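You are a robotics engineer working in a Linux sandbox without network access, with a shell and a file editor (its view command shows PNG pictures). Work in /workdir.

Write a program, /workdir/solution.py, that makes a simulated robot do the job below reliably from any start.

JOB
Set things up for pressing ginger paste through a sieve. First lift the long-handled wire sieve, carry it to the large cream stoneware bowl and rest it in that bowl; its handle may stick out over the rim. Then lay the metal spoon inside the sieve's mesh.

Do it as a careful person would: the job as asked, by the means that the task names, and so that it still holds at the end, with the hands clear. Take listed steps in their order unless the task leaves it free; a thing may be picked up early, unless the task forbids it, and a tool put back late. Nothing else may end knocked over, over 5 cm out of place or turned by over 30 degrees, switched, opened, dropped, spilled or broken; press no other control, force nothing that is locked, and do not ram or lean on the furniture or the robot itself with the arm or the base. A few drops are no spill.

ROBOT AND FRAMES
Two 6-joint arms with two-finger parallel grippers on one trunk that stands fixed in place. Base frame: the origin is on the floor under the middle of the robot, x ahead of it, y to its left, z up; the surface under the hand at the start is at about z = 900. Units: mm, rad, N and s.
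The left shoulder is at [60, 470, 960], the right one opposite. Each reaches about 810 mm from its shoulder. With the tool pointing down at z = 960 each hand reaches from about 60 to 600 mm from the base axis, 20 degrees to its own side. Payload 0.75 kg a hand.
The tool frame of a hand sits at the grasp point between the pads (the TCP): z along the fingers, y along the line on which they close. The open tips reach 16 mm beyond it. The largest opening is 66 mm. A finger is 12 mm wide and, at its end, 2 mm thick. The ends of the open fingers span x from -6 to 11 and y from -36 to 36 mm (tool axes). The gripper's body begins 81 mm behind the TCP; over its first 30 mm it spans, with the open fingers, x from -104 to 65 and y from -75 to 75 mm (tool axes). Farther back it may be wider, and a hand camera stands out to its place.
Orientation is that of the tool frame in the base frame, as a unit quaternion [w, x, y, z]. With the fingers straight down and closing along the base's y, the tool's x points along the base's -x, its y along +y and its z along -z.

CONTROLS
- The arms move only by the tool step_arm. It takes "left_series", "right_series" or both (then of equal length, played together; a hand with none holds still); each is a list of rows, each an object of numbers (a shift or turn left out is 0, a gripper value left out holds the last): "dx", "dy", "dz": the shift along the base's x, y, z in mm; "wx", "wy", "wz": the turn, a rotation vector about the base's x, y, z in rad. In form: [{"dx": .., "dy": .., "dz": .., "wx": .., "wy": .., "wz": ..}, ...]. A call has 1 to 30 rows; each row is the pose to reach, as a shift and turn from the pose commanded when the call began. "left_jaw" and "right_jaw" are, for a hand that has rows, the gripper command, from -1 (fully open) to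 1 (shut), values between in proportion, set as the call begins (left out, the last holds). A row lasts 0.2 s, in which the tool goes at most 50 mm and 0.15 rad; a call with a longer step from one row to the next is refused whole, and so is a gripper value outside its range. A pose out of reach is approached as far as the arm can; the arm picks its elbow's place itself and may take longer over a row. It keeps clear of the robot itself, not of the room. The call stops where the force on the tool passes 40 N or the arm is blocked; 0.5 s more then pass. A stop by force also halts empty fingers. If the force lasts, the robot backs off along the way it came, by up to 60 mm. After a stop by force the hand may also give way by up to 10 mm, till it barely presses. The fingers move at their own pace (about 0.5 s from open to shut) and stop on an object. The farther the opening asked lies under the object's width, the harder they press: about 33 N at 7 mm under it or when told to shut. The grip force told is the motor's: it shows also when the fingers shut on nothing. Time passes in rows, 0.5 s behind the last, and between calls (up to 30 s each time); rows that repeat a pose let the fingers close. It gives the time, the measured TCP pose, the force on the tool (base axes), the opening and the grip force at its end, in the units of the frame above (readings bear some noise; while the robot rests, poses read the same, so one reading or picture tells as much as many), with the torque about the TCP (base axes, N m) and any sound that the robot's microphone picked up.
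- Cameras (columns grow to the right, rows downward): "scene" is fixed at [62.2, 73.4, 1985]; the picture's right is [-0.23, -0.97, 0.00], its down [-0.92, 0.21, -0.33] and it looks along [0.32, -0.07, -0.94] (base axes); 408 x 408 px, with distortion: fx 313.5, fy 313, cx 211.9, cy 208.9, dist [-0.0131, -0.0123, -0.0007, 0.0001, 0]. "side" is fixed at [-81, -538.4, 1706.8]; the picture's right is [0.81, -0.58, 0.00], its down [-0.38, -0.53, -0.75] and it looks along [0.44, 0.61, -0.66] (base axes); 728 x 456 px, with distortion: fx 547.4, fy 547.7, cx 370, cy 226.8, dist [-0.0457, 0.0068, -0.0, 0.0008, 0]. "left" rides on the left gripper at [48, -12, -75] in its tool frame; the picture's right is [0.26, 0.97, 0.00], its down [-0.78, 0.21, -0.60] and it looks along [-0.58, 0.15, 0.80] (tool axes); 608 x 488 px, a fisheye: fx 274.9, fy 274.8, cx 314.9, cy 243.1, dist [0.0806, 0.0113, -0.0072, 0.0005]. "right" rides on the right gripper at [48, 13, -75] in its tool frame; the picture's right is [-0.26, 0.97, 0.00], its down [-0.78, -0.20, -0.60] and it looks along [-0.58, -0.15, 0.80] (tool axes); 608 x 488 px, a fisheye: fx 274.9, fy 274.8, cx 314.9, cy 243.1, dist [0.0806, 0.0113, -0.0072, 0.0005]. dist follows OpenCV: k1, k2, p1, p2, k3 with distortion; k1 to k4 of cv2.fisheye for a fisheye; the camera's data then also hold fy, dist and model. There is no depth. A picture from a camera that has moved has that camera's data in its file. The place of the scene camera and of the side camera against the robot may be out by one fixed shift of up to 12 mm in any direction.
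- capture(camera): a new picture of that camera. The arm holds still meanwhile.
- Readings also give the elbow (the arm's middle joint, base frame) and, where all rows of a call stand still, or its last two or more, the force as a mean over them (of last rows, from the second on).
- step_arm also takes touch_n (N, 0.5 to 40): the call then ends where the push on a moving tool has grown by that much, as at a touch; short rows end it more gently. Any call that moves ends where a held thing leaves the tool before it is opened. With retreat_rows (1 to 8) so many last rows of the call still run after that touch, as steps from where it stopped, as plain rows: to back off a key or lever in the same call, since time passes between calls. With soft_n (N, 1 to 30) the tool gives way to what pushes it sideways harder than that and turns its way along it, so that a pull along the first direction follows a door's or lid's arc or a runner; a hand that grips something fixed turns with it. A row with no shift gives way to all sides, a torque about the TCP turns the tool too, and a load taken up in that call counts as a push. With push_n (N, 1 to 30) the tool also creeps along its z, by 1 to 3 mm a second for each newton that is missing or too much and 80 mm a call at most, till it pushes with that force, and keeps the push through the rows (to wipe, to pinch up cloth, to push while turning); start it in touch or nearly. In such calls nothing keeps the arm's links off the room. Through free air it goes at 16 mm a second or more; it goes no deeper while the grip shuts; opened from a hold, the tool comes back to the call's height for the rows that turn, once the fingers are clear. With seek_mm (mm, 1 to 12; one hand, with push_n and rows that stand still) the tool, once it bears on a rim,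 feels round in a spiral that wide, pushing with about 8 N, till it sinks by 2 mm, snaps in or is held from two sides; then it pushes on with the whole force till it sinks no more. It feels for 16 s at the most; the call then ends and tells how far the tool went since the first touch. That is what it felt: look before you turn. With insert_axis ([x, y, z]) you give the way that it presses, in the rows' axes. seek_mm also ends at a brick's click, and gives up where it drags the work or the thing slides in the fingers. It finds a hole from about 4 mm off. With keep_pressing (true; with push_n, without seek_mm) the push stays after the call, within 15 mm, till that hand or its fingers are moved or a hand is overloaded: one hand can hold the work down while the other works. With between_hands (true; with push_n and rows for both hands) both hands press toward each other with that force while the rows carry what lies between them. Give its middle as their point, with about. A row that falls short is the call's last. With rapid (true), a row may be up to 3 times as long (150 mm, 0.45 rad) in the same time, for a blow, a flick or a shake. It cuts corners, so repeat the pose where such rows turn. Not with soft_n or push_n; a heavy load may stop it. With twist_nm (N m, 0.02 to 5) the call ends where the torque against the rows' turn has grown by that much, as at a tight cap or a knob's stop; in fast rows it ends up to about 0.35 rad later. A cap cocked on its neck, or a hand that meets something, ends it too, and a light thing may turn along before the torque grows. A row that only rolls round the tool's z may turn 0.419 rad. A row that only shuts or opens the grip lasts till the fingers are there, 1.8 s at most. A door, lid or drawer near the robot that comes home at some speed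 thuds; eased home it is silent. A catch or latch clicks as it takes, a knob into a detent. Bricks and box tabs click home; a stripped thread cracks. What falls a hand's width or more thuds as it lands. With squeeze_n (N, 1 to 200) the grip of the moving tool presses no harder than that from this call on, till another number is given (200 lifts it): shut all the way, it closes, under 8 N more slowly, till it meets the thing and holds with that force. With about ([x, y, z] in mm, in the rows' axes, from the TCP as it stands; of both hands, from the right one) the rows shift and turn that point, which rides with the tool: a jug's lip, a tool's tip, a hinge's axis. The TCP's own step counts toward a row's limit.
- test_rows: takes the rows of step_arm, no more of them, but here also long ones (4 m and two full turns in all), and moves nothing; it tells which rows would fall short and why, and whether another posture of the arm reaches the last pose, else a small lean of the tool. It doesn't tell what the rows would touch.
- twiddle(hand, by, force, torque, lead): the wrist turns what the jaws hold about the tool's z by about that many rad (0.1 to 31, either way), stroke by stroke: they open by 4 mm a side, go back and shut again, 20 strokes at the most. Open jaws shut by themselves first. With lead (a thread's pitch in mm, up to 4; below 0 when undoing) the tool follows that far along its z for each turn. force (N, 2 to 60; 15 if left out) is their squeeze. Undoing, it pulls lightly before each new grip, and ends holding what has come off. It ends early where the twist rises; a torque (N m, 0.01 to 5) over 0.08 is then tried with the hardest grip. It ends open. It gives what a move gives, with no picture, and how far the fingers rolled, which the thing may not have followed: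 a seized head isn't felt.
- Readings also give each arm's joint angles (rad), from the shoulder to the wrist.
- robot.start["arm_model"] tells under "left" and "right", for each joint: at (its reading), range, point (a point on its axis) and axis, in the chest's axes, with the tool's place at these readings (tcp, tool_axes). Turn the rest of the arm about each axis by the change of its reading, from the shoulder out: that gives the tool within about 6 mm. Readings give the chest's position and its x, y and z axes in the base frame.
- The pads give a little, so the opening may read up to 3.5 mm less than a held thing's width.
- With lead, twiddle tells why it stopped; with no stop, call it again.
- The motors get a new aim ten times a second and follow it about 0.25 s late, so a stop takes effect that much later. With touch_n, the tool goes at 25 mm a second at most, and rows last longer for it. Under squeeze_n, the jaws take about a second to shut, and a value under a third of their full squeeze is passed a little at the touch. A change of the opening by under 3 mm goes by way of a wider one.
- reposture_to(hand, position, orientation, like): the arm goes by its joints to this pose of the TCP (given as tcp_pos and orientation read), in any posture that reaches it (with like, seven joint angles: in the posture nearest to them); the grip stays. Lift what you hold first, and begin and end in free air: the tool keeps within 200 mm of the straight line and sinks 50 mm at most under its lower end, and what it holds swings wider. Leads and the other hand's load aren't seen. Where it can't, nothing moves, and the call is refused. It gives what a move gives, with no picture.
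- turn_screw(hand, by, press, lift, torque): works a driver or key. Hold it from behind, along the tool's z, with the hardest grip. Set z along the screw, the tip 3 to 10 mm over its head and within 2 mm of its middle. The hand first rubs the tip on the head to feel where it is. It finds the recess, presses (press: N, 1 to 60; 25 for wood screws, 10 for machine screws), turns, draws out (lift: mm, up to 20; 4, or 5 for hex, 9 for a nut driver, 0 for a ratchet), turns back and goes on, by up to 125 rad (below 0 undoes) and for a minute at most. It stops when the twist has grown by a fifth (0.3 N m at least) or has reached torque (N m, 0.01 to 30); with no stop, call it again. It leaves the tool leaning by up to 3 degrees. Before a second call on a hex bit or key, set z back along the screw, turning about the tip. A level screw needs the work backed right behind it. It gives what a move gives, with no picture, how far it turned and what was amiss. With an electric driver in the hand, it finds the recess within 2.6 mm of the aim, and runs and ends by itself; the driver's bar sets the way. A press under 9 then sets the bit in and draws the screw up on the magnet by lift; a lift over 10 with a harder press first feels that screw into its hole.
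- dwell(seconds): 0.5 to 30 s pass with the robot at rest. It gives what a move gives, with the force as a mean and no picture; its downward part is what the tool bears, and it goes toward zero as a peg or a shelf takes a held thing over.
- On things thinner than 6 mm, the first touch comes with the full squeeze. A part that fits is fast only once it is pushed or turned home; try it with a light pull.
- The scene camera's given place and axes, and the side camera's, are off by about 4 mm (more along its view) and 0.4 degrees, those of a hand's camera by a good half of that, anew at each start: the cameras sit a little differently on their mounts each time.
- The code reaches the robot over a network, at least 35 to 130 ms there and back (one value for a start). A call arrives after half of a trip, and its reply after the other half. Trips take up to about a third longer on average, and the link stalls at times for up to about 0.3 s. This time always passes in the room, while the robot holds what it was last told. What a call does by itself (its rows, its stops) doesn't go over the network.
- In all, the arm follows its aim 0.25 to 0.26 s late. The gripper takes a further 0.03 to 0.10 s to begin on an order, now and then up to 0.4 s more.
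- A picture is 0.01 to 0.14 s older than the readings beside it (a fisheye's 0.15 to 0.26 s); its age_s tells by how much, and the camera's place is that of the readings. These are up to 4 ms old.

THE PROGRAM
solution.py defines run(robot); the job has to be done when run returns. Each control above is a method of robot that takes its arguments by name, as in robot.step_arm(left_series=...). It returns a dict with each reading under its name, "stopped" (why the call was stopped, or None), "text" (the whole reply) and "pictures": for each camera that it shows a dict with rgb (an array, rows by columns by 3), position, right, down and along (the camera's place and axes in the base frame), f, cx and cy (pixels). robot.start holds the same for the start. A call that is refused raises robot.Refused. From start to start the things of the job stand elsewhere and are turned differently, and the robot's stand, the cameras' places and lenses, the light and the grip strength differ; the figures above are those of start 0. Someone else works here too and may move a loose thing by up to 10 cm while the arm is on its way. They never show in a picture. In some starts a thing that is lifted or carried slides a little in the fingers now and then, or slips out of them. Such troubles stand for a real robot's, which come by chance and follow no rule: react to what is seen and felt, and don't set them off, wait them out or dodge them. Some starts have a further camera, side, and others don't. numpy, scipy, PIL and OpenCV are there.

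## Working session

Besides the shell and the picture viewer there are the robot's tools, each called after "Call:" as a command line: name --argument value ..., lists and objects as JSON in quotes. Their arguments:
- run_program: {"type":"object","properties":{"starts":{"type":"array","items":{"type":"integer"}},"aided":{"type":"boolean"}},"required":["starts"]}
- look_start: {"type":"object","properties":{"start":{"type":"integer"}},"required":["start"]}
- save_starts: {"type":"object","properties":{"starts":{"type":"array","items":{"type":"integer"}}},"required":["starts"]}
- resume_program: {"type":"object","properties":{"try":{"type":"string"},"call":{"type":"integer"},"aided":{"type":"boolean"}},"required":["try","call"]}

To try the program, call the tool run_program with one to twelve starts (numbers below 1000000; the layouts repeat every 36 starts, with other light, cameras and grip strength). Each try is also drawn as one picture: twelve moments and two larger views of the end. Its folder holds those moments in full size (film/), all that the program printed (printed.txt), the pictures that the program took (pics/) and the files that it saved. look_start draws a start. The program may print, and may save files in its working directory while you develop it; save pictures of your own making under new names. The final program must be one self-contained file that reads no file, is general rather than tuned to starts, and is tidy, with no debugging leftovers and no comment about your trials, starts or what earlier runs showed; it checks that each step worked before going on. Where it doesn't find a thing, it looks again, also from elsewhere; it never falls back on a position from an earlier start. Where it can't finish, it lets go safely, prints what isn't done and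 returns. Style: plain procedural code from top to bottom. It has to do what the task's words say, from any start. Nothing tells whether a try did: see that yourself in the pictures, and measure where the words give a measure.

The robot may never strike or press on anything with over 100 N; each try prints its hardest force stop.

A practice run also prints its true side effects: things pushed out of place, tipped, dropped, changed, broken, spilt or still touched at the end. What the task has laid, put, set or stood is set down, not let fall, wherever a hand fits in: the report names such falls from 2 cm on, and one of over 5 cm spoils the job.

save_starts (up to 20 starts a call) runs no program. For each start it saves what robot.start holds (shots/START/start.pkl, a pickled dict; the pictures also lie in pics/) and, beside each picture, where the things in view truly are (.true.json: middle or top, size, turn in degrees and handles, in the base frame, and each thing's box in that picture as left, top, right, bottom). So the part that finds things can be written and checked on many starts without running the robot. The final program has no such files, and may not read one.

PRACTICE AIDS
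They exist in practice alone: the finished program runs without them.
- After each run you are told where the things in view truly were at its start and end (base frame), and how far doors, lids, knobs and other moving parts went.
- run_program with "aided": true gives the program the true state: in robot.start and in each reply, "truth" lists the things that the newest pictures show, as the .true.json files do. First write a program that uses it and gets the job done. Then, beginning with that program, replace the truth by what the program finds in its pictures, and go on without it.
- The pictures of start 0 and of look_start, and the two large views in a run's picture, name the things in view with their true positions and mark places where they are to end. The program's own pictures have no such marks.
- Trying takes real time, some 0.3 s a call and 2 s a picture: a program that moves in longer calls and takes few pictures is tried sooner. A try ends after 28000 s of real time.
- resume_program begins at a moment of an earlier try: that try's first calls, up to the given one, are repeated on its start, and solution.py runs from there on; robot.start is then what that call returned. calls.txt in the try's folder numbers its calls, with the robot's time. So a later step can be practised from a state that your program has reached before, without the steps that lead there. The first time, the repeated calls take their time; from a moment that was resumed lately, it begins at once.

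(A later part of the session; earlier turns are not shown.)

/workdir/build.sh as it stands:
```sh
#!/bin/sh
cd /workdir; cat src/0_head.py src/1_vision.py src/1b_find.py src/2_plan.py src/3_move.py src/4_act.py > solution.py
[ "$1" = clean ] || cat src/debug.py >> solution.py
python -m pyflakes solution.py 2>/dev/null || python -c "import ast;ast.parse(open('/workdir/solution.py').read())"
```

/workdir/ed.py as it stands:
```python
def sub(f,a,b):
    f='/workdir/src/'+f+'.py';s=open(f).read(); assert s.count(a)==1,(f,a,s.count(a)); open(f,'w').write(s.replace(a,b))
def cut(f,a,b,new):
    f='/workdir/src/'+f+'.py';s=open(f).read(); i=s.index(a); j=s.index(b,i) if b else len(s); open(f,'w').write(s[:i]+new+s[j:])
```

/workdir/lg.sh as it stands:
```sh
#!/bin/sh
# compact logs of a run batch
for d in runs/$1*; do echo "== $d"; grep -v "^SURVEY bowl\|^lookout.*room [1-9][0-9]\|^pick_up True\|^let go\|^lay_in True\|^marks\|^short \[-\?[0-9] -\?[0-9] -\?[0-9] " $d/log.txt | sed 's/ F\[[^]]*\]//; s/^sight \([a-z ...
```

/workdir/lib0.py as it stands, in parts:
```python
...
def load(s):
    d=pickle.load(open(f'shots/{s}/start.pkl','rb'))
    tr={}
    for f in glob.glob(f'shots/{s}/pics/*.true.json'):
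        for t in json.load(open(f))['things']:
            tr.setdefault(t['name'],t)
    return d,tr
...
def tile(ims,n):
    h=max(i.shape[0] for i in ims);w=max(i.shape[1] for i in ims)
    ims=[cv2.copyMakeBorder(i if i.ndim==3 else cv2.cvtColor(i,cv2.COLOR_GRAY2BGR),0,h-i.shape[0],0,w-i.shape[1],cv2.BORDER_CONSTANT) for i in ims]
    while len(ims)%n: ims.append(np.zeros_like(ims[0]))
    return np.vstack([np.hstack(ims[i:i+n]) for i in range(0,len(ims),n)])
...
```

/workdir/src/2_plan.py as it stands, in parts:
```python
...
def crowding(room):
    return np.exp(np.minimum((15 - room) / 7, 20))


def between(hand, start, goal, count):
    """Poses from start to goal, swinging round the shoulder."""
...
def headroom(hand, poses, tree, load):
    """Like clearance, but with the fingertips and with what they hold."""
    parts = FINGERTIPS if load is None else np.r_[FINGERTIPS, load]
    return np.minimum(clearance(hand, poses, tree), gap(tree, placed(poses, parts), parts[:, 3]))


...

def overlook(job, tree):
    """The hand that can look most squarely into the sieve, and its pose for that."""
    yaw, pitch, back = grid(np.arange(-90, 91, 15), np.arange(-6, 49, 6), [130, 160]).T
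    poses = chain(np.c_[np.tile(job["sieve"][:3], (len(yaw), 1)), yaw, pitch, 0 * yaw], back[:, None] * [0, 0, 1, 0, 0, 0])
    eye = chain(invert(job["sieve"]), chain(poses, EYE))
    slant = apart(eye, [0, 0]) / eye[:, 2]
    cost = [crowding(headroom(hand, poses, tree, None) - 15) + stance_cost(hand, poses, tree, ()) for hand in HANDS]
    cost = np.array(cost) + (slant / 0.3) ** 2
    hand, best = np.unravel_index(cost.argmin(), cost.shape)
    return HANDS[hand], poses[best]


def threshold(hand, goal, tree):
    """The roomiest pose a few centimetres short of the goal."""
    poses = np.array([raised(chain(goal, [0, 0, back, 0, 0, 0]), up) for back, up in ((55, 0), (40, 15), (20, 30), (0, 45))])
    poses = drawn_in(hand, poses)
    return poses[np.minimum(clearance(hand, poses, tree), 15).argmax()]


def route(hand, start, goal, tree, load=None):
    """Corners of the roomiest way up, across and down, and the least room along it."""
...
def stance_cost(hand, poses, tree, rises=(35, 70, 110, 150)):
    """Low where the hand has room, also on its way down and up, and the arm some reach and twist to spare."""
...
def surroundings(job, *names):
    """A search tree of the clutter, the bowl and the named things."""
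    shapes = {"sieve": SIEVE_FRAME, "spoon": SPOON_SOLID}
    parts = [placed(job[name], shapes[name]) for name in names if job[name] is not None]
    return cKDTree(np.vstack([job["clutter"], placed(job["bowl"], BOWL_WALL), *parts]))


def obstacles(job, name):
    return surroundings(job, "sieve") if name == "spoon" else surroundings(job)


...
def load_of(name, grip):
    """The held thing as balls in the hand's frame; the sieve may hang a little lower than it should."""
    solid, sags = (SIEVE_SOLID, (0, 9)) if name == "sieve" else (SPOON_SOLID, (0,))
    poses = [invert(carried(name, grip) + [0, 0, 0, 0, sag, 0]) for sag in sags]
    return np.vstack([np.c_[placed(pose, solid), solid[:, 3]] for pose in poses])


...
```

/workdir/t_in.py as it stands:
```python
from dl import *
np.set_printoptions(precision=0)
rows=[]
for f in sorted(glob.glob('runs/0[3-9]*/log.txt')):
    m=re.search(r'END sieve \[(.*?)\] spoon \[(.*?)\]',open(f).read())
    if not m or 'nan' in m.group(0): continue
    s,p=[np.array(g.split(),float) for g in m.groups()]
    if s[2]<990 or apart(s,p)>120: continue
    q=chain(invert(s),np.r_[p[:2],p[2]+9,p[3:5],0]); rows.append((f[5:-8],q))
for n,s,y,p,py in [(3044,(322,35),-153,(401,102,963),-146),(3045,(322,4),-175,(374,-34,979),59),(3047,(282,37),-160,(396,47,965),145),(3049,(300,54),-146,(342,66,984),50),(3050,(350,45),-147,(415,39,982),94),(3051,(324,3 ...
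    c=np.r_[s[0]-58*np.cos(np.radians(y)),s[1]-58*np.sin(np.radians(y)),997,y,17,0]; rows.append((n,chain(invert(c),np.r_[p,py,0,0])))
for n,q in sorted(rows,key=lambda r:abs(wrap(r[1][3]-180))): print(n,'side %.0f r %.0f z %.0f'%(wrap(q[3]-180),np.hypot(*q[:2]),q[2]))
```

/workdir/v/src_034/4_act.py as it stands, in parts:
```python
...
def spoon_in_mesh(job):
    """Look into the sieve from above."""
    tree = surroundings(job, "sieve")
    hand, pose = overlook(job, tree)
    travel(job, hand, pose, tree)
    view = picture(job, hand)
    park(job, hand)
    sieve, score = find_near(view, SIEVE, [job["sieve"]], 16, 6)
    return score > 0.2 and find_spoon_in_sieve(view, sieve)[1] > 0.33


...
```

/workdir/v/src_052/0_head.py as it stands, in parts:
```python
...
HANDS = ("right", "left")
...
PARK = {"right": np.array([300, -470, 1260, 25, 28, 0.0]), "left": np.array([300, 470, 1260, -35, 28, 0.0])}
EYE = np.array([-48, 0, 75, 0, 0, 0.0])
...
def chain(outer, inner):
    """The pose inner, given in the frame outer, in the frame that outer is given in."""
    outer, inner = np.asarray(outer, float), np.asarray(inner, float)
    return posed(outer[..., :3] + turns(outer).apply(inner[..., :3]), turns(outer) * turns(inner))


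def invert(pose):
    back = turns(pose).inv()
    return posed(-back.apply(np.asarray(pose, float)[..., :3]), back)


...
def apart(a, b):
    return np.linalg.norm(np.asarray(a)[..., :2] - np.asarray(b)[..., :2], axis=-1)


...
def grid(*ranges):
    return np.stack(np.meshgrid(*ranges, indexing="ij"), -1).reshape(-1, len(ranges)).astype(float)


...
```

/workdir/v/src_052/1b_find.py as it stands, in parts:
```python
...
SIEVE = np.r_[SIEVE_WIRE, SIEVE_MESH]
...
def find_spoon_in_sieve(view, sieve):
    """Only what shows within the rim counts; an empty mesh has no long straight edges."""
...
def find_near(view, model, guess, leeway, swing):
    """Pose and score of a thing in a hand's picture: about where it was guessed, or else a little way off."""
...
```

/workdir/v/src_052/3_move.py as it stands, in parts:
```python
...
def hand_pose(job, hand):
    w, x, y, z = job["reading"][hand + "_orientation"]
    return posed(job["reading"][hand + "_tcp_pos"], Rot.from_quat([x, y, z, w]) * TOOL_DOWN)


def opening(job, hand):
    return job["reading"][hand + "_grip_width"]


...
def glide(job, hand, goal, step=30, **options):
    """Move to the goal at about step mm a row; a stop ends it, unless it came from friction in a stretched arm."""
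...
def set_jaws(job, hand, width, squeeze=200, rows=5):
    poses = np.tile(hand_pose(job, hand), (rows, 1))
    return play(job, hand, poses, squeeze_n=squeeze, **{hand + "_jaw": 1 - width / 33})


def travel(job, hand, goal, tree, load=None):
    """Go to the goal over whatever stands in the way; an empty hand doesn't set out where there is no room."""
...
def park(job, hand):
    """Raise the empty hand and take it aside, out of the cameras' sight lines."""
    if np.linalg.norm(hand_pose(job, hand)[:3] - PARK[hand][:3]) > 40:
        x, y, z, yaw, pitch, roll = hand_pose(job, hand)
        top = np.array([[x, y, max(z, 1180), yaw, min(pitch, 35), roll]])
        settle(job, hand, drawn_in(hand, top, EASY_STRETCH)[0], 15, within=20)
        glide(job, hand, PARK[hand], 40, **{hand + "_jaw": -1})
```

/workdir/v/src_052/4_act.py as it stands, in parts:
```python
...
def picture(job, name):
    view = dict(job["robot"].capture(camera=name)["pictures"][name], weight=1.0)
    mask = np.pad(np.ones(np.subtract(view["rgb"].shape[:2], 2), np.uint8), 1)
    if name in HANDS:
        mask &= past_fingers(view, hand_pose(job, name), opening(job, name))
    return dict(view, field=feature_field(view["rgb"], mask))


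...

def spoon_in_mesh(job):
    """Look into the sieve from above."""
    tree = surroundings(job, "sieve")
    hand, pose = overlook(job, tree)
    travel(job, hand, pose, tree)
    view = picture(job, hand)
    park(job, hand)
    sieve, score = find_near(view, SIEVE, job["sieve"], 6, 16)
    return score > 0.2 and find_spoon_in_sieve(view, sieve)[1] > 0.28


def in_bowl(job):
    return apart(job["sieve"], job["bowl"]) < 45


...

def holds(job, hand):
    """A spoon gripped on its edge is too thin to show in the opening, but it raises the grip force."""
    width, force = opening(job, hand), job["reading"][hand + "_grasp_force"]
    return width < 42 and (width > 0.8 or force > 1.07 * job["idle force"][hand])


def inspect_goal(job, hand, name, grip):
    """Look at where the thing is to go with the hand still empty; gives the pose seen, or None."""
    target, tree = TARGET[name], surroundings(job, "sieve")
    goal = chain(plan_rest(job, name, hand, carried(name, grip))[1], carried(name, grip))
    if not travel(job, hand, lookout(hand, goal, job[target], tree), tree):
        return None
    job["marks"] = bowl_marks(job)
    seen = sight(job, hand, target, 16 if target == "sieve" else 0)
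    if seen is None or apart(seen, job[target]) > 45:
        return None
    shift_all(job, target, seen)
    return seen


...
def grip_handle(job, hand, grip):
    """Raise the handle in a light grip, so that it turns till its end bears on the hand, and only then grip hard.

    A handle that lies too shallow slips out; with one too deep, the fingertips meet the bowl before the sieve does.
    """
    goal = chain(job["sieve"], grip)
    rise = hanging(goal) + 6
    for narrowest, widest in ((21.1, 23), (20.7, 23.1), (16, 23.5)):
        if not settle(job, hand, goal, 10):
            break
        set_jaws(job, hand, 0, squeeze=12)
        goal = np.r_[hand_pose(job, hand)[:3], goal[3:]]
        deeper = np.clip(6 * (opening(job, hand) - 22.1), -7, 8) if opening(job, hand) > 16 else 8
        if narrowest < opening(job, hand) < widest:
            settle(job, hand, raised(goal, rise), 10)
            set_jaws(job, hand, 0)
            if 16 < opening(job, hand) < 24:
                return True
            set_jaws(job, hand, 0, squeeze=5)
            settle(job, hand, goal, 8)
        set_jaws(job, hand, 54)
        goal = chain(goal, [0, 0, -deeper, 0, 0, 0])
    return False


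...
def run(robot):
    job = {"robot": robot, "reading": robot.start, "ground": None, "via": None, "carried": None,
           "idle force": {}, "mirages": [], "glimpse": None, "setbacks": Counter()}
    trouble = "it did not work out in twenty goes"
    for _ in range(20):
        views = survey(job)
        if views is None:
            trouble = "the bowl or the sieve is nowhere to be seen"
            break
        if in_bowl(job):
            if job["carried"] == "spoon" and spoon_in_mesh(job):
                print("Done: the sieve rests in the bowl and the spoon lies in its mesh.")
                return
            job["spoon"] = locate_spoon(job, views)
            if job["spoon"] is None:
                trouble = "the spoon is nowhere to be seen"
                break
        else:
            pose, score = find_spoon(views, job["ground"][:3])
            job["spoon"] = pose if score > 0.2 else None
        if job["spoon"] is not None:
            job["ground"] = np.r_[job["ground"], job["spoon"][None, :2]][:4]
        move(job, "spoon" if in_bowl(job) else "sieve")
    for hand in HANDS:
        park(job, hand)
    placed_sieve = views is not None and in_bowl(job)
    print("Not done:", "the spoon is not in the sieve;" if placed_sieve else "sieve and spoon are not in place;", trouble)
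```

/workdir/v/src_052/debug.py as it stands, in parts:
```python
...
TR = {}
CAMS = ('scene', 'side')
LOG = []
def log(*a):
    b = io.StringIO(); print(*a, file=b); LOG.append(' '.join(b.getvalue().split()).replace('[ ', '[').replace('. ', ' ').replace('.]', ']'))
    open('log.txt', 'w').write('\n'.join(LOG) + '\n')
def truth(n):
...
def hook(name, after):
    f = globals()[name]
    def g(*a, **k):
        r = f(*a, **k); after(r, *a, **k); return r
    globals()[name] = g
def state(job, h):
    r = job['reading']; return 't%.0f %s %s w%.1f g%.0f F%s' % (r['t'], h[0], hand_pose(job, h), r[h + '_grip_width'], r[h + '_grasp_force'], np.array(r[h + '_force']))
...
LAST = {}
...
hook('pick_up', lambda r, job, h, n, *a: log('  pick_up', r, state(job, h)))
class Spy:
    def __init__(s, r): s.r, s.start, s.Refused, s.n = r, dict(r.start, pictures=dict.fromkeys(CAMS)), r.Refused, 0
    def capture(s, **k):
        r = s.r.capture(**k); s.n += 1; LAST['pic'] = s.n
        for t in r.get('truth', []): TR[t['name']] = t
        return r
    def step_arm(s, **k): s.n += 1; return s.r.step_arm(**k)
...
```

```bash
cd /workdir && cat > e_tmp.py <<'E'
from ed import *
cut('2_plan','def overlook(','def threshold(','''def overlooks(job, tree):
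    """Two hands and poses, turned well apart, from which to look squarely into the sieve."""
    yaw, pitch, back = grid(np.arange(-120, 121, 15), np.arange(-12, 49, 6), [130, 160]).T
    aims = np.c_[np.tile(job["sieve"][:3], (len(yaw), 1)), yaw, pitch, 0 * yaw]
    poses = chain(aims, back[:, None] * [-0.2, 0, 1, 0, 0, 0])
    eye = chain(invert(job["sieve"]), chain(poses, EYE))
    slant = apart(eye, [0, 0]) / eye[:, 2]
    cost = [crowding(headroom(hand, poses, tree, None) - 15) + stance_cost(hand, poses, tree, ()) for hand in HANDS]
    cost, found = np.array(cost) + (slant / 0.3) ** 2, []
    for _ in range(2):
        hand, best = np.unravel_index(cost.argmin(), cost.shape)
        found.append((HANDS[hand], poses[best]))
        cost[:, np.abs(yaw - yaw[best]) < 70] = np.inf
    return found


''')
cut('4_act','def spoon_in_mesh(','def in_bowl(','''def spoon_in_mesh(job):
    """Look into the sieve from above, and if the spoon doesn't show, from another side."""
    tree = surroundings(job, "sieve")
    for hand, pose in overlooks(job, tree):
        travel(job, hand, pose, tree)
        view = picture(job, hand)
        park(job, hand)
        sieve, score = find_near(view, SIEVE, job["sieve"], 6, 16)
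        if score > 0.2 and find_spoon_in_sieve(view, sieve)[1] > 0.28:
            return True
    return False


''')
cut('4_act','def holds(','def inspect_goal(','''def holds(job, hand):
    """A spoon gripped on its edge is too thin to show in the opening, but empty fingers don't reach their full force."""
    width, force = opening(job, hand), job["reading"][hand + "_grasp_force"]
    job["full force"] = max(job["full force"], force)
    return width < 42 and (width > 0.8 or force > 0.85 * job["full force"])


''')
sub('4_act','''    set_jaws(job, hand, 0)
    job["idle force"][hand] = job["reading"][hand + "_grasp_force"]
    set_jaws(job, hand, 66, rows=2)
    aim =''','''    set_jaws(job, hand, 66, rows=1)
    aim =''')
sub('4_act','"idle force": {},','"full force": 0.0,')
E
python e_tmp.py && ./build.sh && cat > t_a.py <<'E'
from dl import *
import pickle
np.set_printoptions(precision=0)
J={**pickle.load(open('v/jobs0.pkl','rb')),**pickle.load(open('v/jobs1.pkl','rb'))}
for L in sorted(J):
    job=J[L]; 
    for yaw in (-150,125):
        if yaw==125 and job['bowl'][1]<150: continue
        if yaw==-150 and job['bowl'][1]>200: continue
        job['sieve']=chain(np.r_[job['bowl'][:3],yaw,0,0],[16,0,-28,0,17,0]); tree=surroundings(job,'sieve'); o='L%d %d'%(L,yaw)
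        for h,p in overlooks(job,tree):
            e=chain(invert(job['sieve']),chain(p,EYE))
            o+=' | %s %s room %.0f slant %.2f route %.0f'%(h[0],p,headroom(h,p[None],tree,None)[0],apart(e,[0,0])/e[2],route(h,PARK[h],p,tree)[1])
        print(o)
E
OMP_NUM_THREADS=1 python t_a.py
```

```text
L0 -150 | l [ 353.  162. 1127. -120.   -0.    0.] room 38 slant 0.17 route 38 | l [ 341.  140. 1130.   60.  -12.    0.] room 38 slant 0.45 route 38
L1 -150 | l [ 392.  113. 1119.  -90.   12.   -0.] room 38 slant 0.51 route 38 | l [ 341.   74. 1119.  -15.   12.   -0.] room 38 slant 1.01 route 38
L2 -150 | l [ 433.  154. 1119.  -90.   12.   -0.] room 38 slant 0.51 route 38 | l [ 371.  119. 1147.  -15.   12.   -0.] room 38 slant 0.98 route 38
L3 125 | l [ 442.  319. 1129.   90.   -6.    0.] room 38 slant 0.17 route 38 | l [ 441.  330. 1160. -120.  -12.    0.] room 38 slant 0.38 route 38
L4 -150 | l [ 376.  141. 1124. -120.    6.    0.] room 38 slant 0.25 route 38 | l [ 357.  108. 1130.   75.  -12.    0.] room 38 slant 0.43 route 38
L5 -150 | l [ 389.  112. 1119.  -90.   12.   -0.] room 38 slant 0.51 route 38 | l [ 339.   73. 1119.  -15.   12.   -0.] room 38 slant 1.01 route 38
L6 -150 | l [ 443.   87. 1105.  -90.   24.   -0.] room 38 slant 0.77 route 38 | r [ 418.  -80. 1130.   75.   24.    0.] room 38 slant 1.47 route 38
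L7 -150 | l [ 363.  134. 1124. -120.    6.    0.] room 38 slant 0.25 route 38 | l [ 344.  101. 1130.   75.  -12.    0.] room 38 slant 0.43 route 38
L8 -150 | l [ 371.  151. 1127. -120.   -0.    0.] room 38 slant 0.17 route 38 | l [ 358.  130. 1130.   75.  -12.    0.] room 38 slant 0.43 route 38
L9 -150 | l [ 393.   84. 1113.  -90.   18.   -0.] room 38 slant 0.63 route 38 | l [ 330.   36. 1113.  -15.   18.    0.] room 38 slant 1.24 route 38
L10 -150 | l [ 395.  183. 1127. -120.   -0.    0.] room 38 slant 0.17 route 38 | l [ 383.  162. 1130.   75.  -12.    0.] room 38 slant 0.43 route 38
L10 125 | l [ 387.  183. 1130.   75.  -12.    0.] room 38 slant 0.24 route 38 | l [ 386.  180. 1130. -120.  -12.    0.] room 38 slant 0.39 route 38
L11 -150 | l [ 394.  151. 1124. -105.    6.   -0.] room 38 slant 0.33 route 38 | l [ 384.  115. 1130.   90.  -12.   -0.] room 38 slant 0.40 route 38
L14 -150 | l [ 437.  159. 1119.  -90.   12.   -0.] room 38 slant 0.51 route 38 | l [ 375.  124. 1147.  -15.   12.   -0.] room 38 slant 0.98 route 38
L15 -150 | l [ 408.  178. 1124. -105.    6.   -0.] room 38 slant 0.33 route 38 | l [ 398.  142. 1130.   90.  -12.   -0.] room 38 slant 0.40 route 38
L19 -150 | l [ 347.  199. 1129. -120.   -6.    0.] room 38 slant 0.15 route 38 | l [ 342.  188. 1130.  -15.  -12.    0.] room 38 slant 0.43 route 38
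L19 125 | l [ 346.  211. 1130.   75.  -12.    0.] room 38 slant 0.24 route 38 | l [ 344.  208. 1160. -120.  -12.    0.] room 38 slant 0.38 route 38
L20 -150 | l [ 409.  115. 1113. -105.   18.    0.] room 38 slant 0.53 route 38 | l [ 336.   85. 1147.  -30.   12.    0.] room 38 slant 0.89 route 38
L22 -150 | l [ 415.  195. 1124. -120.    6.    0.] room 38 slant 0.25 route 38 | l [ 396.  162. 1130.   75.  -12.    0.] room 38 slant 0.43 route 38
L22 125 | l [ 401.  183. 1130.   75.  -12.    0.] room 38 slant 0.24 route 38 | l [ 399.  180. 1130. -120.  -12.    0.] room 38 slant 0.39 route 38
L24 -150 | l [ 401.  191. 1127. -120.   -0.    0.] room 38 slant 0.17 route 38 | l [ 388.  170. 1130.   75.  -12.    0.] room 38 slant 0.43 route 38
L24 125 | l [ 393.  191. 1130.   75.  -12.    0.] room 38 slant 0.24 route 38 | l [ 391.  188. 1130. -120.  -12.    0.] room 38 slant 0.39 route 38
L28 125 | l [ 440.  237. 1130.   90.  -12.   -0.] room 38 slant 0.20 route 38 | l [ 439.  234. 1130. -120.  -12.    0.] room 38 slant 0.39 route 38
```

```bash
cd /workdir && cat > e_tmp.py <<'E'
from ed import *
sub('4_act','''    set_jaws(job, hand, 66, rows=1)
    aim =''','''    aim =''')
sub('debug','class Spy:','''def both(job, what):
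    tree = surroundings(job, "sieve"); log('  BOTH', what)
    for hand, pose in overlooks(job, tree):
        travel(job, hand, pose, tree); view = picture(job, hand); park(job, hand)
        find_spoon_in_sieve(view, find_near(view, SIEVE, job["sieve"], 6, 16)[0])
if BOTH:
    hook('locate_spoon', lambda r, job, v: LAST.get('both') or LAST.update(both=1) or both(job, 'empty'))
    hook('spoon_in_mesh', lambda r, job: r and both(job, 'full'))
class Spy:''')
sub('debug',"CAMS = ('scene', 'side')","CAMS = ('scene', 'side')\nBOTH = True")
E
python e_tmp.py && ./build.sh
```

```text
(no output)
```

Call:
run_program --starts '[3054,3055,2017,2021,2022,2042]' --aided true

```text
start 3054: the program ran to its end; ended at 242 s after 127 calls; force stops 0; side effects: none; picture: runs/057_start3054/film.png
truly, at the start (base frame, mm): sieve middle [350.0, -280.0, 946.0], turned -90.0 degrees; stoneware mixing bowl middle [353.0, 84.0, 962.0], turned -1.0 degrees; spoon middle [531.0, -207.0, 909.0], turned 104.0 degrees; yellow citrus reamer middle [524.0, -387.0, 1030.0], turned -90.0 degrees; juicer cup middle [516.0, -386.0, 961.0], turned -90.0 degrees; batter tub lid middle [423.0, -585.0, 1105.0], turned -90.0 degrees; hand soap pump middle [675.0, -236.0, 1091.0], slid to -0.0 (shut 0.0, open 12.0); gold jar lid middle [644.0, -303.0, 1022.0], turned -70.0 degrees; batter tub middle [423.0, -585.0, 1003.0], turned -90.0 degrees
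truly, at the end (base frame, mm): sieve middle [271.0, 46.0, 991.0], turned -156.0 degrees; stoneware mixing bowl middle [353.0, 84.0, 962.0], turned -1.0 degrees; spoon middle [309.0, 112.0, 975.0], turned -53.0 degrees; batter tub lid middle [423.0, -585.0, 1105.0], turned -90.0 degrees; batter tub middle [423.0, -585.0, 1003.0], turned -90.0 degrees; yellow citrus reamer middle [524.0, -387.0, 1030.0], turned -90.0 degrees; juicer cup middle [516.0, -386.0, 961.0], turned -90.0 degrees; spare tub lid middle [577.0, -759.0, 1107.0], turned -90.0 degrees
truly, parts that move: hand soap pump slides from 0 (shut) to 12 (open) mm: -0 at the start, -0 to -0 on the way, -0 at the end; front lid clip turns from 0 (shut) to 110 (open) degrees: 0 at the start, 0 to 0 on the way, 0 at the end; left lid clip turns from 0 (shut) to 110 (open) degrees: 0 at the start, 0 to 0 on the way, 0 at the end
Done: the sieve rests in the bowl and the spoon lies in its mesh.

start 3055: the program ran to its end; ended at 254 s after 141 calls; force stops 0; side effects: sieve was let fall 2 cm into its place; picture: runs/057_start3055/film.png
truly, at the start (base frame, mm): sieve middle [350.0, -230.0, 946.0], turned -90.0 degrees; stoneware mixing bowl middle [400.0, 70.0, 962.0], turned -90.0 degrees; spoon middle [598.0, -80.0, 909.0], turned -84.0 degrees; yellow citrus reamer middle [524.0, -337.0, 1030.0], turned -90.0 degrees; batter tub lid middle [423.0, -535.0, 1105.0], turned -90.0 degrees; juicer cup middle [516.0, -337.0, 961.0], turned -90.0 degrees; batter tub middle [423.0, -535.0, 1003.0], turned -90.0 degrees; gold jar lid middle [644.0, -253.0, 1022.0], turned -70.0 degrees; hand soap pump middle [675.0, -186.0, 1091.0], slid to -0.0 (shut 0.0, open 12.0)
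truly, at the end (base frame, mm): sieve middle [330.0, 15.0, 991.0], turned -143.0 degrees; stoneware mixing bowl middle [400.0, 73.0, 962.0], turned -92.0 degrees; spoon middle [393.0, 103.0, 965.0], turned -84.0 degrees; batter tub lid middle [423.0, -535.0, 1105.0], turned -90.0 degrees; batter tub middle [423.0, -535.0, 1003.0], turned -90.0 degrees; yellow citrus reamer middle [524.0, -337.0, 1030.0], turned -90.0 degrees; spare tub lid middle [577.0, -709.0, 1107.0], turned -90.0 degrees; juicer cup middle [516.0, -337.0, 961.0], turned -90.0 degrees
truly, parts that move: hand soap pump slides from 0 (shut) to 12 (open) mm: -0 at the start, -0 to -0 on the way, -0 at the end; front lid clip turns from 0 (shut) to 110 (open) degrees: 0 at the start, 0 to 0 on the way, 0 at the end; left lid clip turns from 0 (shut) to 110 (open) degrees: 0 at the start, 0 to 0 on the way, 0 at the end
Done: the sieve rests in the bowl and the spoon lies in its mesh.

start 2017: the program ran to its end; ended at 245 s after 127 calls; force stops 0; side effects: none; picture: runs/057_start2017/film.png
truly, at the start (base frame, mm): sieve middle [350.0, -230.0, 946.0], turned -90.0 degrees; stoneware mixing bowl middle [400.0, 70.0, 962.0], turned -90.0 degrees; spoon middle [579.0, -81.0, 909.0], turned -94.0 degrees; yellow citrus reamer middle [524.0, -337.0, 1030.0], turned -90.0 degrees; juicer cup middle [516.0, -337.0, 961.0], turned -90.0 degrees; batter tub lid middle [423.0, -535.0, 1105.0], turned -90.0 degrees; gold jar lid middle [644.0, -253.0, 1022.0], turned -70.0 degrees; hand soap pump middle [675.0, -186.0, 1091.0], slid to -0.0 (shut 0.0, open 12.0); batter tub middle [423.0, -535.0, 1003.0], turned -90.0 degrees; ginger paste jar middle [644.0,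 -253.0, 962.0], turned -70.0 degrees
truly, at the end (base frame, mm): sieve middle [318.0, 30.0, 991.0], turned -151.0 degrees; stoneware mixing bowl middle [399.0, 70.0, 962.0], turned -89.0 degrees; spoon middle [427.0, 71.0, 963.0], turned 170.0 degrees; batter tub lid middle [423.0, -535.0, 1105.0], turned -90.0 degrees; batter tub middle [423.0, -535.0, 1003.0], turned -90.0 degrees; yellow citrus reamer middle [524.0, -337.0, 1030.0], turned -90.0 degrees; spare tub lid middle [577.0, -709.0, 1107.0], turned -90.0 degrees; juicer cup middle [516.0, -337.0, 961.0], turned -90.0 degrees
truly, parts that move: hand soap pump slides from 0 (shut) to 12 (open) mm: -0 at the start, -0 to -0 on the way, -0 at the end; front lid clip turns from 0 (shut) to 110 (open) degrees: 0 at the start, 0 to 0 on the way, 0 at the end; left lid clip turns from 0 (shut) to 110 (open) degrees: 0 at the start, 0 to 0 on the way, 0 at the end
Done: the sieve rests in the bowl and the spoon lies in its mesh.

start 2021: the program ran to its end; ended at 226 s after 123 calls; force stops 0; side effects: none; picture: runs/057_start2021/film.png
truly, at the start (base frame, mm): sieve middle [350.0, -230.0, 946.0], turned -90.0 degrees; stoneware mixing bowl middle [400.0, 70.0, 962.0], turned -90.0 degrees; spoon middle [582.0, -112.0, 909.0], turned 180.0 degrees; yellow citrus reamer middle [524.0, -337.0, 1030.0], turned -90.0 degrees; batter tub lid middle [423.0, -535.0, 1105.0], turned -90.0 degrees; juicer cup middle [516.0, -337.0, 961.0], turned -90.0 degrees; batter tub middle [423.0, -535.0, 1003.0], turned -90.0 degrees; gold jar lid middle [644.0, -253.0, 1022.0], turned -70.0 degrees; hand soap pump middle [675.0, -186.0, 1091.0], slid to -0.0 (shut 0.0, open 12.0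)
truly, at the end (base frame, mm): sieve middle [317.0, 33.0, 991.0], turned -156.0 degrees; stoneware mixing bowl middle [399.0, 70.0, 962.0], turned -90.0 degrees; spoon middle [409.0, 101.0, 965.0], turned -106.0 degrees; batter tub lid middle [423.0, -535.0, 1105.0], turned -90.0 degrees; batter tub middle [423.0, -535.0, 1003.0], turned -90.0 degrees; yellow citrus reamer middle [524.0, -337.0, 1030.0], turned -90.0 degrees; spare tub lid middle [577.0, -709.0, 1107.0], turned -90.0 degrees; juicer cup middle [516.0, -337.0, 961.0], turned -90.0 degrees
truly, parts that move: hand soap pump slides from 0 (shut) to 12 (open) mm: -0 at the start, -0 to -0 on the way, -0 at the end; front lid clip turns from 0 (shut) to 110 (open) degrees: 0 at the start, 0 to 0 on the way, 0 at the end; left lid clip turns from 0 (shut) to 110 (open) degrees: 0 at the start, 0 to 0 on the way, 0 at the end; back lid clip turns from 0 (shut) to 110 (open) degrees: 0 at the start, 0 to 0 on the way, 0 at the end
Done: the sieve rests in the bowl and the spoon lies in its mesh.

start 2022: the program ran to its end; ended at 240 s after 139 calls; force stops 0; side effects: none; picture: runs/057_start2022/film.png
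truly, at the start (base frame, mm): sieve middle [400.0, -280.0, 946.0], turned -90.0 degrees; stoneware mixing bowl middle [450.0, 20.0, 962.0], turned -90.0 degrees; spoon middle [647.0, -118.0, 909.0], turned 85.0 degrees; yellow citrus reamer middle [574.0, -387.0, 1030.0], turned -90.0 degrees; juicer cup middle [566.0, -387.0, 961.0], turned -90.0 degrees; batter tub lid middle [473.0, -585.0, 1105.0], turned -90.0 degrees
truly, at the end (base frame, mm): sieve middle [361.0, 9.0, 990.0], turned -169.0 degrees; stoneware mixing bowl middle [449.0, 19.0, 962.0], turned -91.0 degrees; spoon middle [397.0, 8.0, 984.0], turned 34.0 degrees; batter tub lid middle [473.0, -585.0, 1105.0], turned -90.0 degrees; batter tub middle [473.0, -585.0, 1003.0], turned -90.0 degrees; yellow citrus reamer middle [574.0, -387.0, 1030.0], turned -90.0 degrees; juicer cup middle [566.0, -387.0, 961.0], turned -90.0 degrees
truly, parts that move: hand soap pump slides from 0 (shut) to 12 (open) mm: -0 at the start, -0 to -0 on the way, -0 at the end; front lid clip turns from 0 (shut) to 110 (open) degrees: 0 at the start, 0 to 0 on the way, 0 at the end; back lid clip turns from 0 (shut) to 110 (open) degrees: 0 at the start, 0 to 0 on the way, 0 at the end
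Done: the sieve rests in the bowl and the spoon lies in its mesh.

start 2042: the program ran to its end; ended at 328 s after 167 calls; force stops 0; side effects: none; picture: runs/057_start2042/film.png
truly, at the start (base frame, mm): sieve middle [400.0, -230.0, 946.0], turned -90.0 degrees; stoneware mixing bowl middle [427.0, 95.0, 962.0], turned 179.0 degrees; spoon middle [580.0, -130.0, 909.0], turned 0.0 degrees; yellow citrus reamer middle [574.0, -337.0, 1030.0], turned -90.0 degrees; batter tub lid middle [473.0, -535.0, 1105.0], turned -90.0 degrees; juicer cup middle [566.0, -336.0, 961.0], turned -90.0 degrees; batter tub middle [473.0, -535.0, 1003.0], turned -90.0 degrees; gold jar lid middle [694.0, -253.0, 1022.0], turned -70.0 degrees
truly, at the end (base frame, mm): sieve middle [347.0, 49.0, 991.0], turned -151.0 degrees; stoneware mixing bowl middle [426.0, 94.0, 962.0], turned 179.0 degrees; spoon middle [408.0, 40.0, 980.0], turned 74.0 degrees; batter tub lid middle [473.0, -535.0, 1105.0], turned -90.0 degrees; batter tub middle [473.0, -535.0, 1003.0], turned -90.0 degrees; yellow citrus reamer middle [574.0, -337.0, 1030.0], turned -90.0 degrees; spare tub lid middle [627.0, -709.0, 1107.0], turned -90.0 degrees
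truly, parts that move: hand soap pump slides from 0 (shut) to 12 (open) mm: -0 at the start, -0 to -0 on the way, -0 at the end; front lid clip turns from 0 (shut) to 110 (open) degrees: 0 at the start, 0 to 0 on the way, 0 at the end; left lid clip turns from 0 (shut) to 110 (open) degrees: 0 at the start, 0 to 0 on the way, 0 at the end
Done: the sieve rests in the bowl and the spoon lies in its mesh.
```

```bash
cd /workdir; ./lg.sh 057 "PLAN spoon\|STOP\|SOUND\|in mesh\|BOTH\|END\|light\|follow\|touch.*dz\|rest cost.*-[0-9]*\]" | cut -c1-125; python t_in.py | grep 057
```

```text
== runs/057_start2017
rest cost 0.9 [378 50 998 -160 28 0] hand [284 15 1039 20 15 -0]
light t47 r [350 -274 959 89 28 0] w22.1 g10
rest cost 1.6 [385 62 998 -155 28 0] hand [293 19 1036 25 14 -0]
follow False 0.77 | 0.66 held [106 0 -12 -178 43 -3] pic 38
touch True t76 r [293 21 1042 25 14 0] w21.9 g11 dz 6
BOTH empty
in mesh 0.16 sieve 0.27 pic 57
in mesh 0.17 sieve 0.34 pic 63
PLAN spoon cost 4.5 right [10 0 16 180 16 -14] via None
touch True t157 r [576 -93 922 87 16 -15] w42.1 g0 dz 6
rest cost 6.7 [385 62 977 176 1 -18] hand [375 58 993 -9 14 19]
follow False 0.66 | 0.73 held [10 17 7 166 7 70] pic 95
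touch True t186 r [379 60 1005 -10 15 22] w1.3 g33 dz 13
in mesh 0.51 sieve 0.25 pic 113
BOTH full
in mesh 0.53 sieve 0.25 pic 120
in mesh 0.70 sieve 0.34 pic 125
END sieve [380 66 996 -151 18 3] spoon [427 71 954 170 -22 156] bowl [399 70]
== runs/057_start2021
rest cost 1.3 [383 62 998 -155 28 0] hand [292 20 1039 25 15 -0]
light t49 r [348 -272 958 89 25 2] w21.9 g10
rest cost 1.1 [388 53 998 -160 28 0] hand [293 19 1039 20 15 -0]
follow False 0.80 | 0.70 held [97 10 -8 179 43 -0] pic 39
touch True t72 r [294 20 1042 20 15 0] w22.2 g11 dz 3
BOTH empty
in mesh 0.16 sieve 0.28 pic 57
in mesh 0.12 sieve 0.42 pic 63
PLAN spoon cost 4.5 right [-12 0 16 190 32 0] via None
rest cost 3.2 [368 108 970 -93 -22 -18] hand [373 113 988 72 52 27]
touch True t148 r [604 -117 915 9 32 -0] w41.7 g0 dz -1
rest cost 3.1 [370 100 970 -93 -22 -18] hand [375 105 988 72 52 27]
follow False 0.79 | 0.60 held [-30 7 -12 178 10 152] pic 94
touch True t171 r [375 108 1021 71 52 28] w1.5 g33 dz 32
in mesh 0.36 sieve 0.27 pic 110
BOTH full
in mesh 0.42 sieve 0.26 pic 116
in mesh 0.38 sieve 0.43 pic 121
END sieve [382 61 997 -156 17 -1] spoon [409 101 956 -106 -31 30] bowl [399 70]
== runs/057_start2022
rest cost 0.8 [441 19 998 -165 28 0] hand [343 -7 1039 15 16 -0]
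light t47 r [398 -315 958 87 25 2] w20.5 g11
light t55 r [400 -318 966 86 25 1] w22.0 g11
rest cost 0.6 [426 5 998 -170 28 0] hand [325 -13 1037 10 14 -0]
follow False 0.78 | 0.68 held [99 13 -11 177 39 0] pic 45
touch True t82 r [326 -12 1041 10 14 -0] w22.0 g10 dz 4
BOTH empty
in mesh 0.21 sieve 0.33 pic 67
in mesh 0.25 sieve 0.56 pic 72
PLAN spoon cost 4.8 right [-12 0 16 -20 52 -14] via None
touch True t161 r [656 -128 923 64 53 -14] w41.8 g0 dz 7
follow False 0.77 | 0.72 held [-11 9 13 43 10 -96] pic 108
touch True t186 r [399 -1 994 35 17 -0] w1.5 g30 dz -8
in mesh 0.45 sieve 0.39 pic 126
BOTH full
in mesh 0.46 sieve 0.39 pic 131
in mesh 0.55 sieve 0.57 pic 137
END sieve [430 26 996 -169 17 5] spoon [397 8 975 34 -49 49] bowl [449 19]
== runs/057_start2042
rest cost 2.6 [410 86 998 -150 25 0] hand [321 34 1034 30 18 -0]
light t42 r [397 -277 958 89 31 1] w22.5 g11
rest cost 2.5 [411 88 998 -150 25 0] hand [323 37 1035 30 19 -0]
follow False 0.81 | 0.63 held [110 -4 -7 177 47 1] pic 34
touch True t69 r [323 39 1044 30 21 1] w22.5 g9 dz 8
BOTH empty
in mesh 0.15 sieve 0.36 pic 54
in mesh 0.25 sieve 0.49 pic 60
PLAN spoon cost 7.0 right [-12 0 16 0 52 0] via None
touch True t156 r [576 -118 920 1 53 1] w42.0 g1 dz 4
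rest cost 9.1 [401 79 983 65 -25 -18] hand [395 77 1002 80 25 -18]
STOP t166 r [581 -115 1109 0 54 2] w0.0 g17 goal [577 -120 1097 1 53 0] (right hand): the held thing left the tool; the comma
in mesh 0.14 sieve 0.35 pic 100
in mesh 0.25 sieve 0.50 pic 106
PLAN spoon cost 8.7 right [-12 0 16 0 52 0] via None
touch True t248 r [548 -115 920 8 53 0] w41.8 g1 dz 4
rest cost 9.8 [405 78 983 75 -24 -18] hand [399 75 1001 91 26 -18]
follow False 0.71 | 0.67 held [0 23 10 75 23 -86] pic 137
touch True t272 r [400 76 998 91 28 -19] w5.2 g22 dz -4
in mesh 0.60 sieve 0.37 pic 154
BOTH full
in mesh 0.59 sieve 0.37 pic 160
in mesh 0.43 sieve 0.50 pic 165
END sieve [410 81 996 -152 18 -4] spoon [408 40 971 74 -45 46] bowl [426 94]
== runs/057_start3054
rest cost 1.5 [343 81 998 -155 28 0] hand [252 38 1039 25 15 -0]
light t44 r [352 -323 960 90 25 -1] w21.9 g10
rest cost 1.8 [332 81 998 -155 28 0] hand [238 38 1034 25 12 -0]
follow False 0.79 | 0.79 held [107 -2 -14 -180 40 2] pic 34
rest cost 2.3 [332 81 998 -155 28 0] hand [237 37 1031 25 11 -0]
follow False 0.76 | 0.78 held [107 -2 -15 -179 40 1] pic 40
touch True t77 r [236 37 1044 25 11 0] w21.0 g10 dz 12
BOTH empty
in mesh 0.24 sieve 0.35 pic 60
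in mesh 0.25 sieve 0.60 pic 67
PLAN spoon cost 3.6 right [10 0 16 0 8 0] via None
touch True t157 r [528 -191 918 104 8 -1] w41.4 g0 dz 2
follow False 0.77 | 0.67 held [10 7 18 2 6 -8] pic 97
touch True t187 r [329 75 1000 -41 -13 21] w3.0 g33 dz 7
in mesh 0.58 sieve 0.34 pic 114
BOTH full
in mesh 0.60 sieve 0.34 pic 119
in mesh 0.46 sieve 0.58 pic 125
END sieve [336 78 996 -156 17 4] spoon [309 112 966 -53 -42 43] bowl [353 84]
== runs/057_start3055
rest cost 1.0 [379 54 998 -160 28 0] hand [285 19 1039 20 15 -0]
light t41 r [340 -286 959 90 31 6] w23.4 g12
light t48 r [339 -281 950 91 31 6] w21.3 g12
rest cost 1.6 [393 53 998 -160 28 0] hand [296 18 1034 20 12 -0]
follow False 0.71 | 0.59 held [110 3 -24 170 36 13] pic 38
rest cost 3.8 [394 51 998 -150 31 0] hand [300 -3 1028 30 2 -0]
follow False 0.71 | 0.59 held [114 0 -34 170 28 14] pic 45
follow False 0.69 | 0.58 held [115 1 -34 172 28 12] pic 51
touch True t89 r [301 -13 1034 35 -0 2] w17.1 g11 dz 15
BOTH empty
in mesh 0.23 sieve 0.34 pic 70
in mesh 0.20 sieve 0.50 pic 75
PLAN spoon cost 6.4 right [-12 0 16 160 32 -14] via None
rest cost 3.4 [369 86 968 -89 -20 -18] hand [374 93 986 77 49 27]
touch True t175 r [594 -76 916 75 33 -15] w41.7 g1 dz 0
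rest cost 3.7 [380 93 968 -90 -20 -18] hand [385 99 986 75 49 27]
follow False 0.74 | 0.70 held [-2 1 7 145 -9 87] pic 110
touch True t197 r [384 97 985 76 51 26] w1.5 g31 dz -1
in mesh 0.52 sieve 0.32 pic 127
BOTH full
in mesh 0.50 sieve 0.33 pic 132
in mesh 0.56 sieve 0.47 pic 139
END sieve [385 60 997 -143 17 4] spoon [393 103 956 -84 -31 30] bowl [400 73]
057_start2022 side 21 r 32 z -23
057_start2042 side 34 r 40 z -19
057_start3054 side -62 r 44 z -20
057_start3055 side -111 r 51 z -19
057_start2021 side -119 r 55 z -19
057_start2017 side 133 r 54 z -19
```

```bash
cd /workdir && grep -h "in mesh" runs/0[345]*/log.txt | awk '{print $3}' | sort | tr '\n' ' '; echo; for f in runs/*/log.txt; do awk -v f=$f '/^PLAN/{p=$2} /left the tool/{print f, p, $2,$3,$4,$5,$6,$7,$8,$9,$10,$11}' $f; done; ls -d runs/0[2-5]*/log.txt | wc -l
```

```text
0.12 0.14 0.15 0.16 0.16 0.17 0.20 0.21 0.22 0.22 0.23 0.24 0.25 0.25 0.25 0.25 0.31 0.34 0.34 0.35 0.36 0.36 0.38 0.39 0.40 0.41 0.42 0.42 0.43 0.43 0.45 0.46 0.46 0.46 0.46 0.47 0.48 0.50 0.50 0.50 0.51 0.51 0.51 0.51 0.52 0.52 0.53 0.53 0.53 0.54 0.55 0.56 0.58 0.59 0.60 0.60 0.61 0.63 0.63 0.63 0.64 0.65 0.67 0.69 0.70 
runs/014_start1/log.txt spoon t110 r [586 -36 1086 92 50 -20] w0.0 F[15
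runs/017_start2/log.txt spoon t312 l [416 46 1179 -42 31 -2] w0.0 F[8
runs/017_start7/log.txt spoon t178 r [608 -34 1078 88 55 -20] w0.0 F[15
runs/019_start6/log.txt  t143 r [392 -361 934 95 46 -0] w21.2 F[0
runs/020_start4/log.txt  t127 r [478 -133 973 43 20 -0] w0.0 F[-2
runs/020_start4/log.txt  t156 r [464 -109 972 30 20 0] w0.0 F[-10
runs/020_start4/log.txt  t288 r [468 -137 939 45 33 0] w0.0 F[6
runs/020_start4/log.txt  t316 r [452 -161 954 53 34 0] w0.0 F[2
runs/020_start4/log.txt  t354 r [431 -173 973 51 37 -0] w0.0 F[-7
runs/020_start4/log.txt  t380 r [442 -159 968 73 36 -0] w0.0 F[2
runs/020_start4/log.txt  t413 r [444 -154 976 82 36 -0] w0.0 F[-13
runs/020_start4/log.txt  t434 r [458 -61 966 83 48 -0] w0.0 F[-2
runs/020_start4/log.txt  t469 r [464 -75 974 84 48 -1] w0.0 F[4
runs/020_start4/log.txt  t545 r [447 -157 973 45 49 -0] w0.0 F[-4
runs/020_start4/log.txt  t732 r [384 -205 932 28 28 -1] w3.6 F[1
runs/021_start4/log.txt  t98 r [464 -159 949 61 27 -1] w0.0 F[-13
runs/021_start4/log.txt  t314 r [431 -164 973 46 26 0] w0.0 F[-6
runs/026_start122/log.txt sieve t101 r [461 -254 1195 92 32 -2] w0.0 g20
runs/026_start123/log.txt sieve t53 r [398 -232 1027 89 28 1] w1.4 g0
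runs/044_start1018/log.txt spoon t445 l [367 -86 1108 -74 44 4] w0.0 g24
runs/057_start2042/log.txt spoon t166 r [581 -115 1109 0 54 2] w0.0 g17
70
```

```bash
cd /workdir && ./lg.sh 026_start122 | head -24; cat > e_tmp.py <<'E'
from ed import *
sub('4_act','find_spoon_in_sieve(view, sieve)[1] > 0.28','find_spoon_in_sieve(view, sieve)[1] > 0.3')
sub('debug','BOTH = True','BOTH = False\nDROP = "sieve"')
sub('debug','class Spy:','''_carry = carry
def carry(job, h, n, grip, goal):
    if n == DROP and not LAST.get('dropped'):
        LAST['dropped'] = 1
        corners, _ = route(h, hand_pose(job, h), goal, obstacles(job, n), load_of(n, grip))
        share = np.random.default_rng().choice([0, 0, 0.3, 0.6])
        glide(job, h, corners[0])
        if share: glide(job, h, between(h, corners[0], corners[1], 10)[int(share * 10)])
        set_jaws(job, h, 50, rows=2); set_jaws(job, h, 0); job['robot'].capture(camera='scene')
        log('DROPPED', share, state(job, h), truth(n))
        return False
    return _carry(job, h, n, grip, goal)
class Spy:''')
E
python e_tmp.py && ./build.sh
```

```text
== runs/026_start122
SURVEY spoon 0.57 [-2 -5 -0 -0]
PLAN sieve cost 0.9 right [116 0 2 180 22 0] via None
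rest cost 0.6 [443 104 998 -125 22 0] hand [382 17 1043 55 24 -0]
  see bowl 0.64 err [-0 -11 -4 -0 -0 -1] pic 16
  see sieve 0.40 err [-4 -6 0 1 1 -1] pic 21
  see sieve 0.32 err [-2 -2 0 1 1 -3] pic 26
SURVEY spoon 0.58 [-4 -5 -0 -0]
PLAN sieve cost 22.2 right [116 0 2 180 25 0] via None
rest cost 0.6 [444 104 998 -125 22 0] hand [383 16 1043 55 24 -0]
  see bowl 0.64 err [-0 -10 -4 0 0 -1] pic 39
  see sieve 0.38 err [-2 -4 0 2 0 -3] pic 43
  see sieve 0.35 err [-2 5 0 2 -1 -1] pic 47
sq200 in hand [112 0 -2 175 49 6] sieve [990 -88 18 3] t98 r [461 -255 1022 91 31 1] w25.3 g24
rest cost 0.6 [442 99 998 -125 22 0] hand [381 12 1043 55 24 -0]
route room 6 top 1178
STOP t101 r [461 -254 1195 92 32 -2] w0.0 g20 goal [460 -255 1178 91 32 1] (right hand): the held thing left the tool; the commanded
short [-8 -16 -0 -0 11 0] of [381 12 1178 55 24 -0]
lay_in False t109 r [373 -4 1178 55 35 0] w0.0 g20
SURVEY spoon 0.53 [-4 -5 -0 -0]
PLAN sieve cost 89.2 left [116 0 2 180 31 0] via None
rest cost 0.1 [441 123 998 140 25 0] hand [361 190 1049 -40 21 0]
  see bowl 0.54 err [6 6 1 -0 -4 -0] pic 80
  see sieve 0.30 err [-7 1 1 -145 -30 9] pic 85
```

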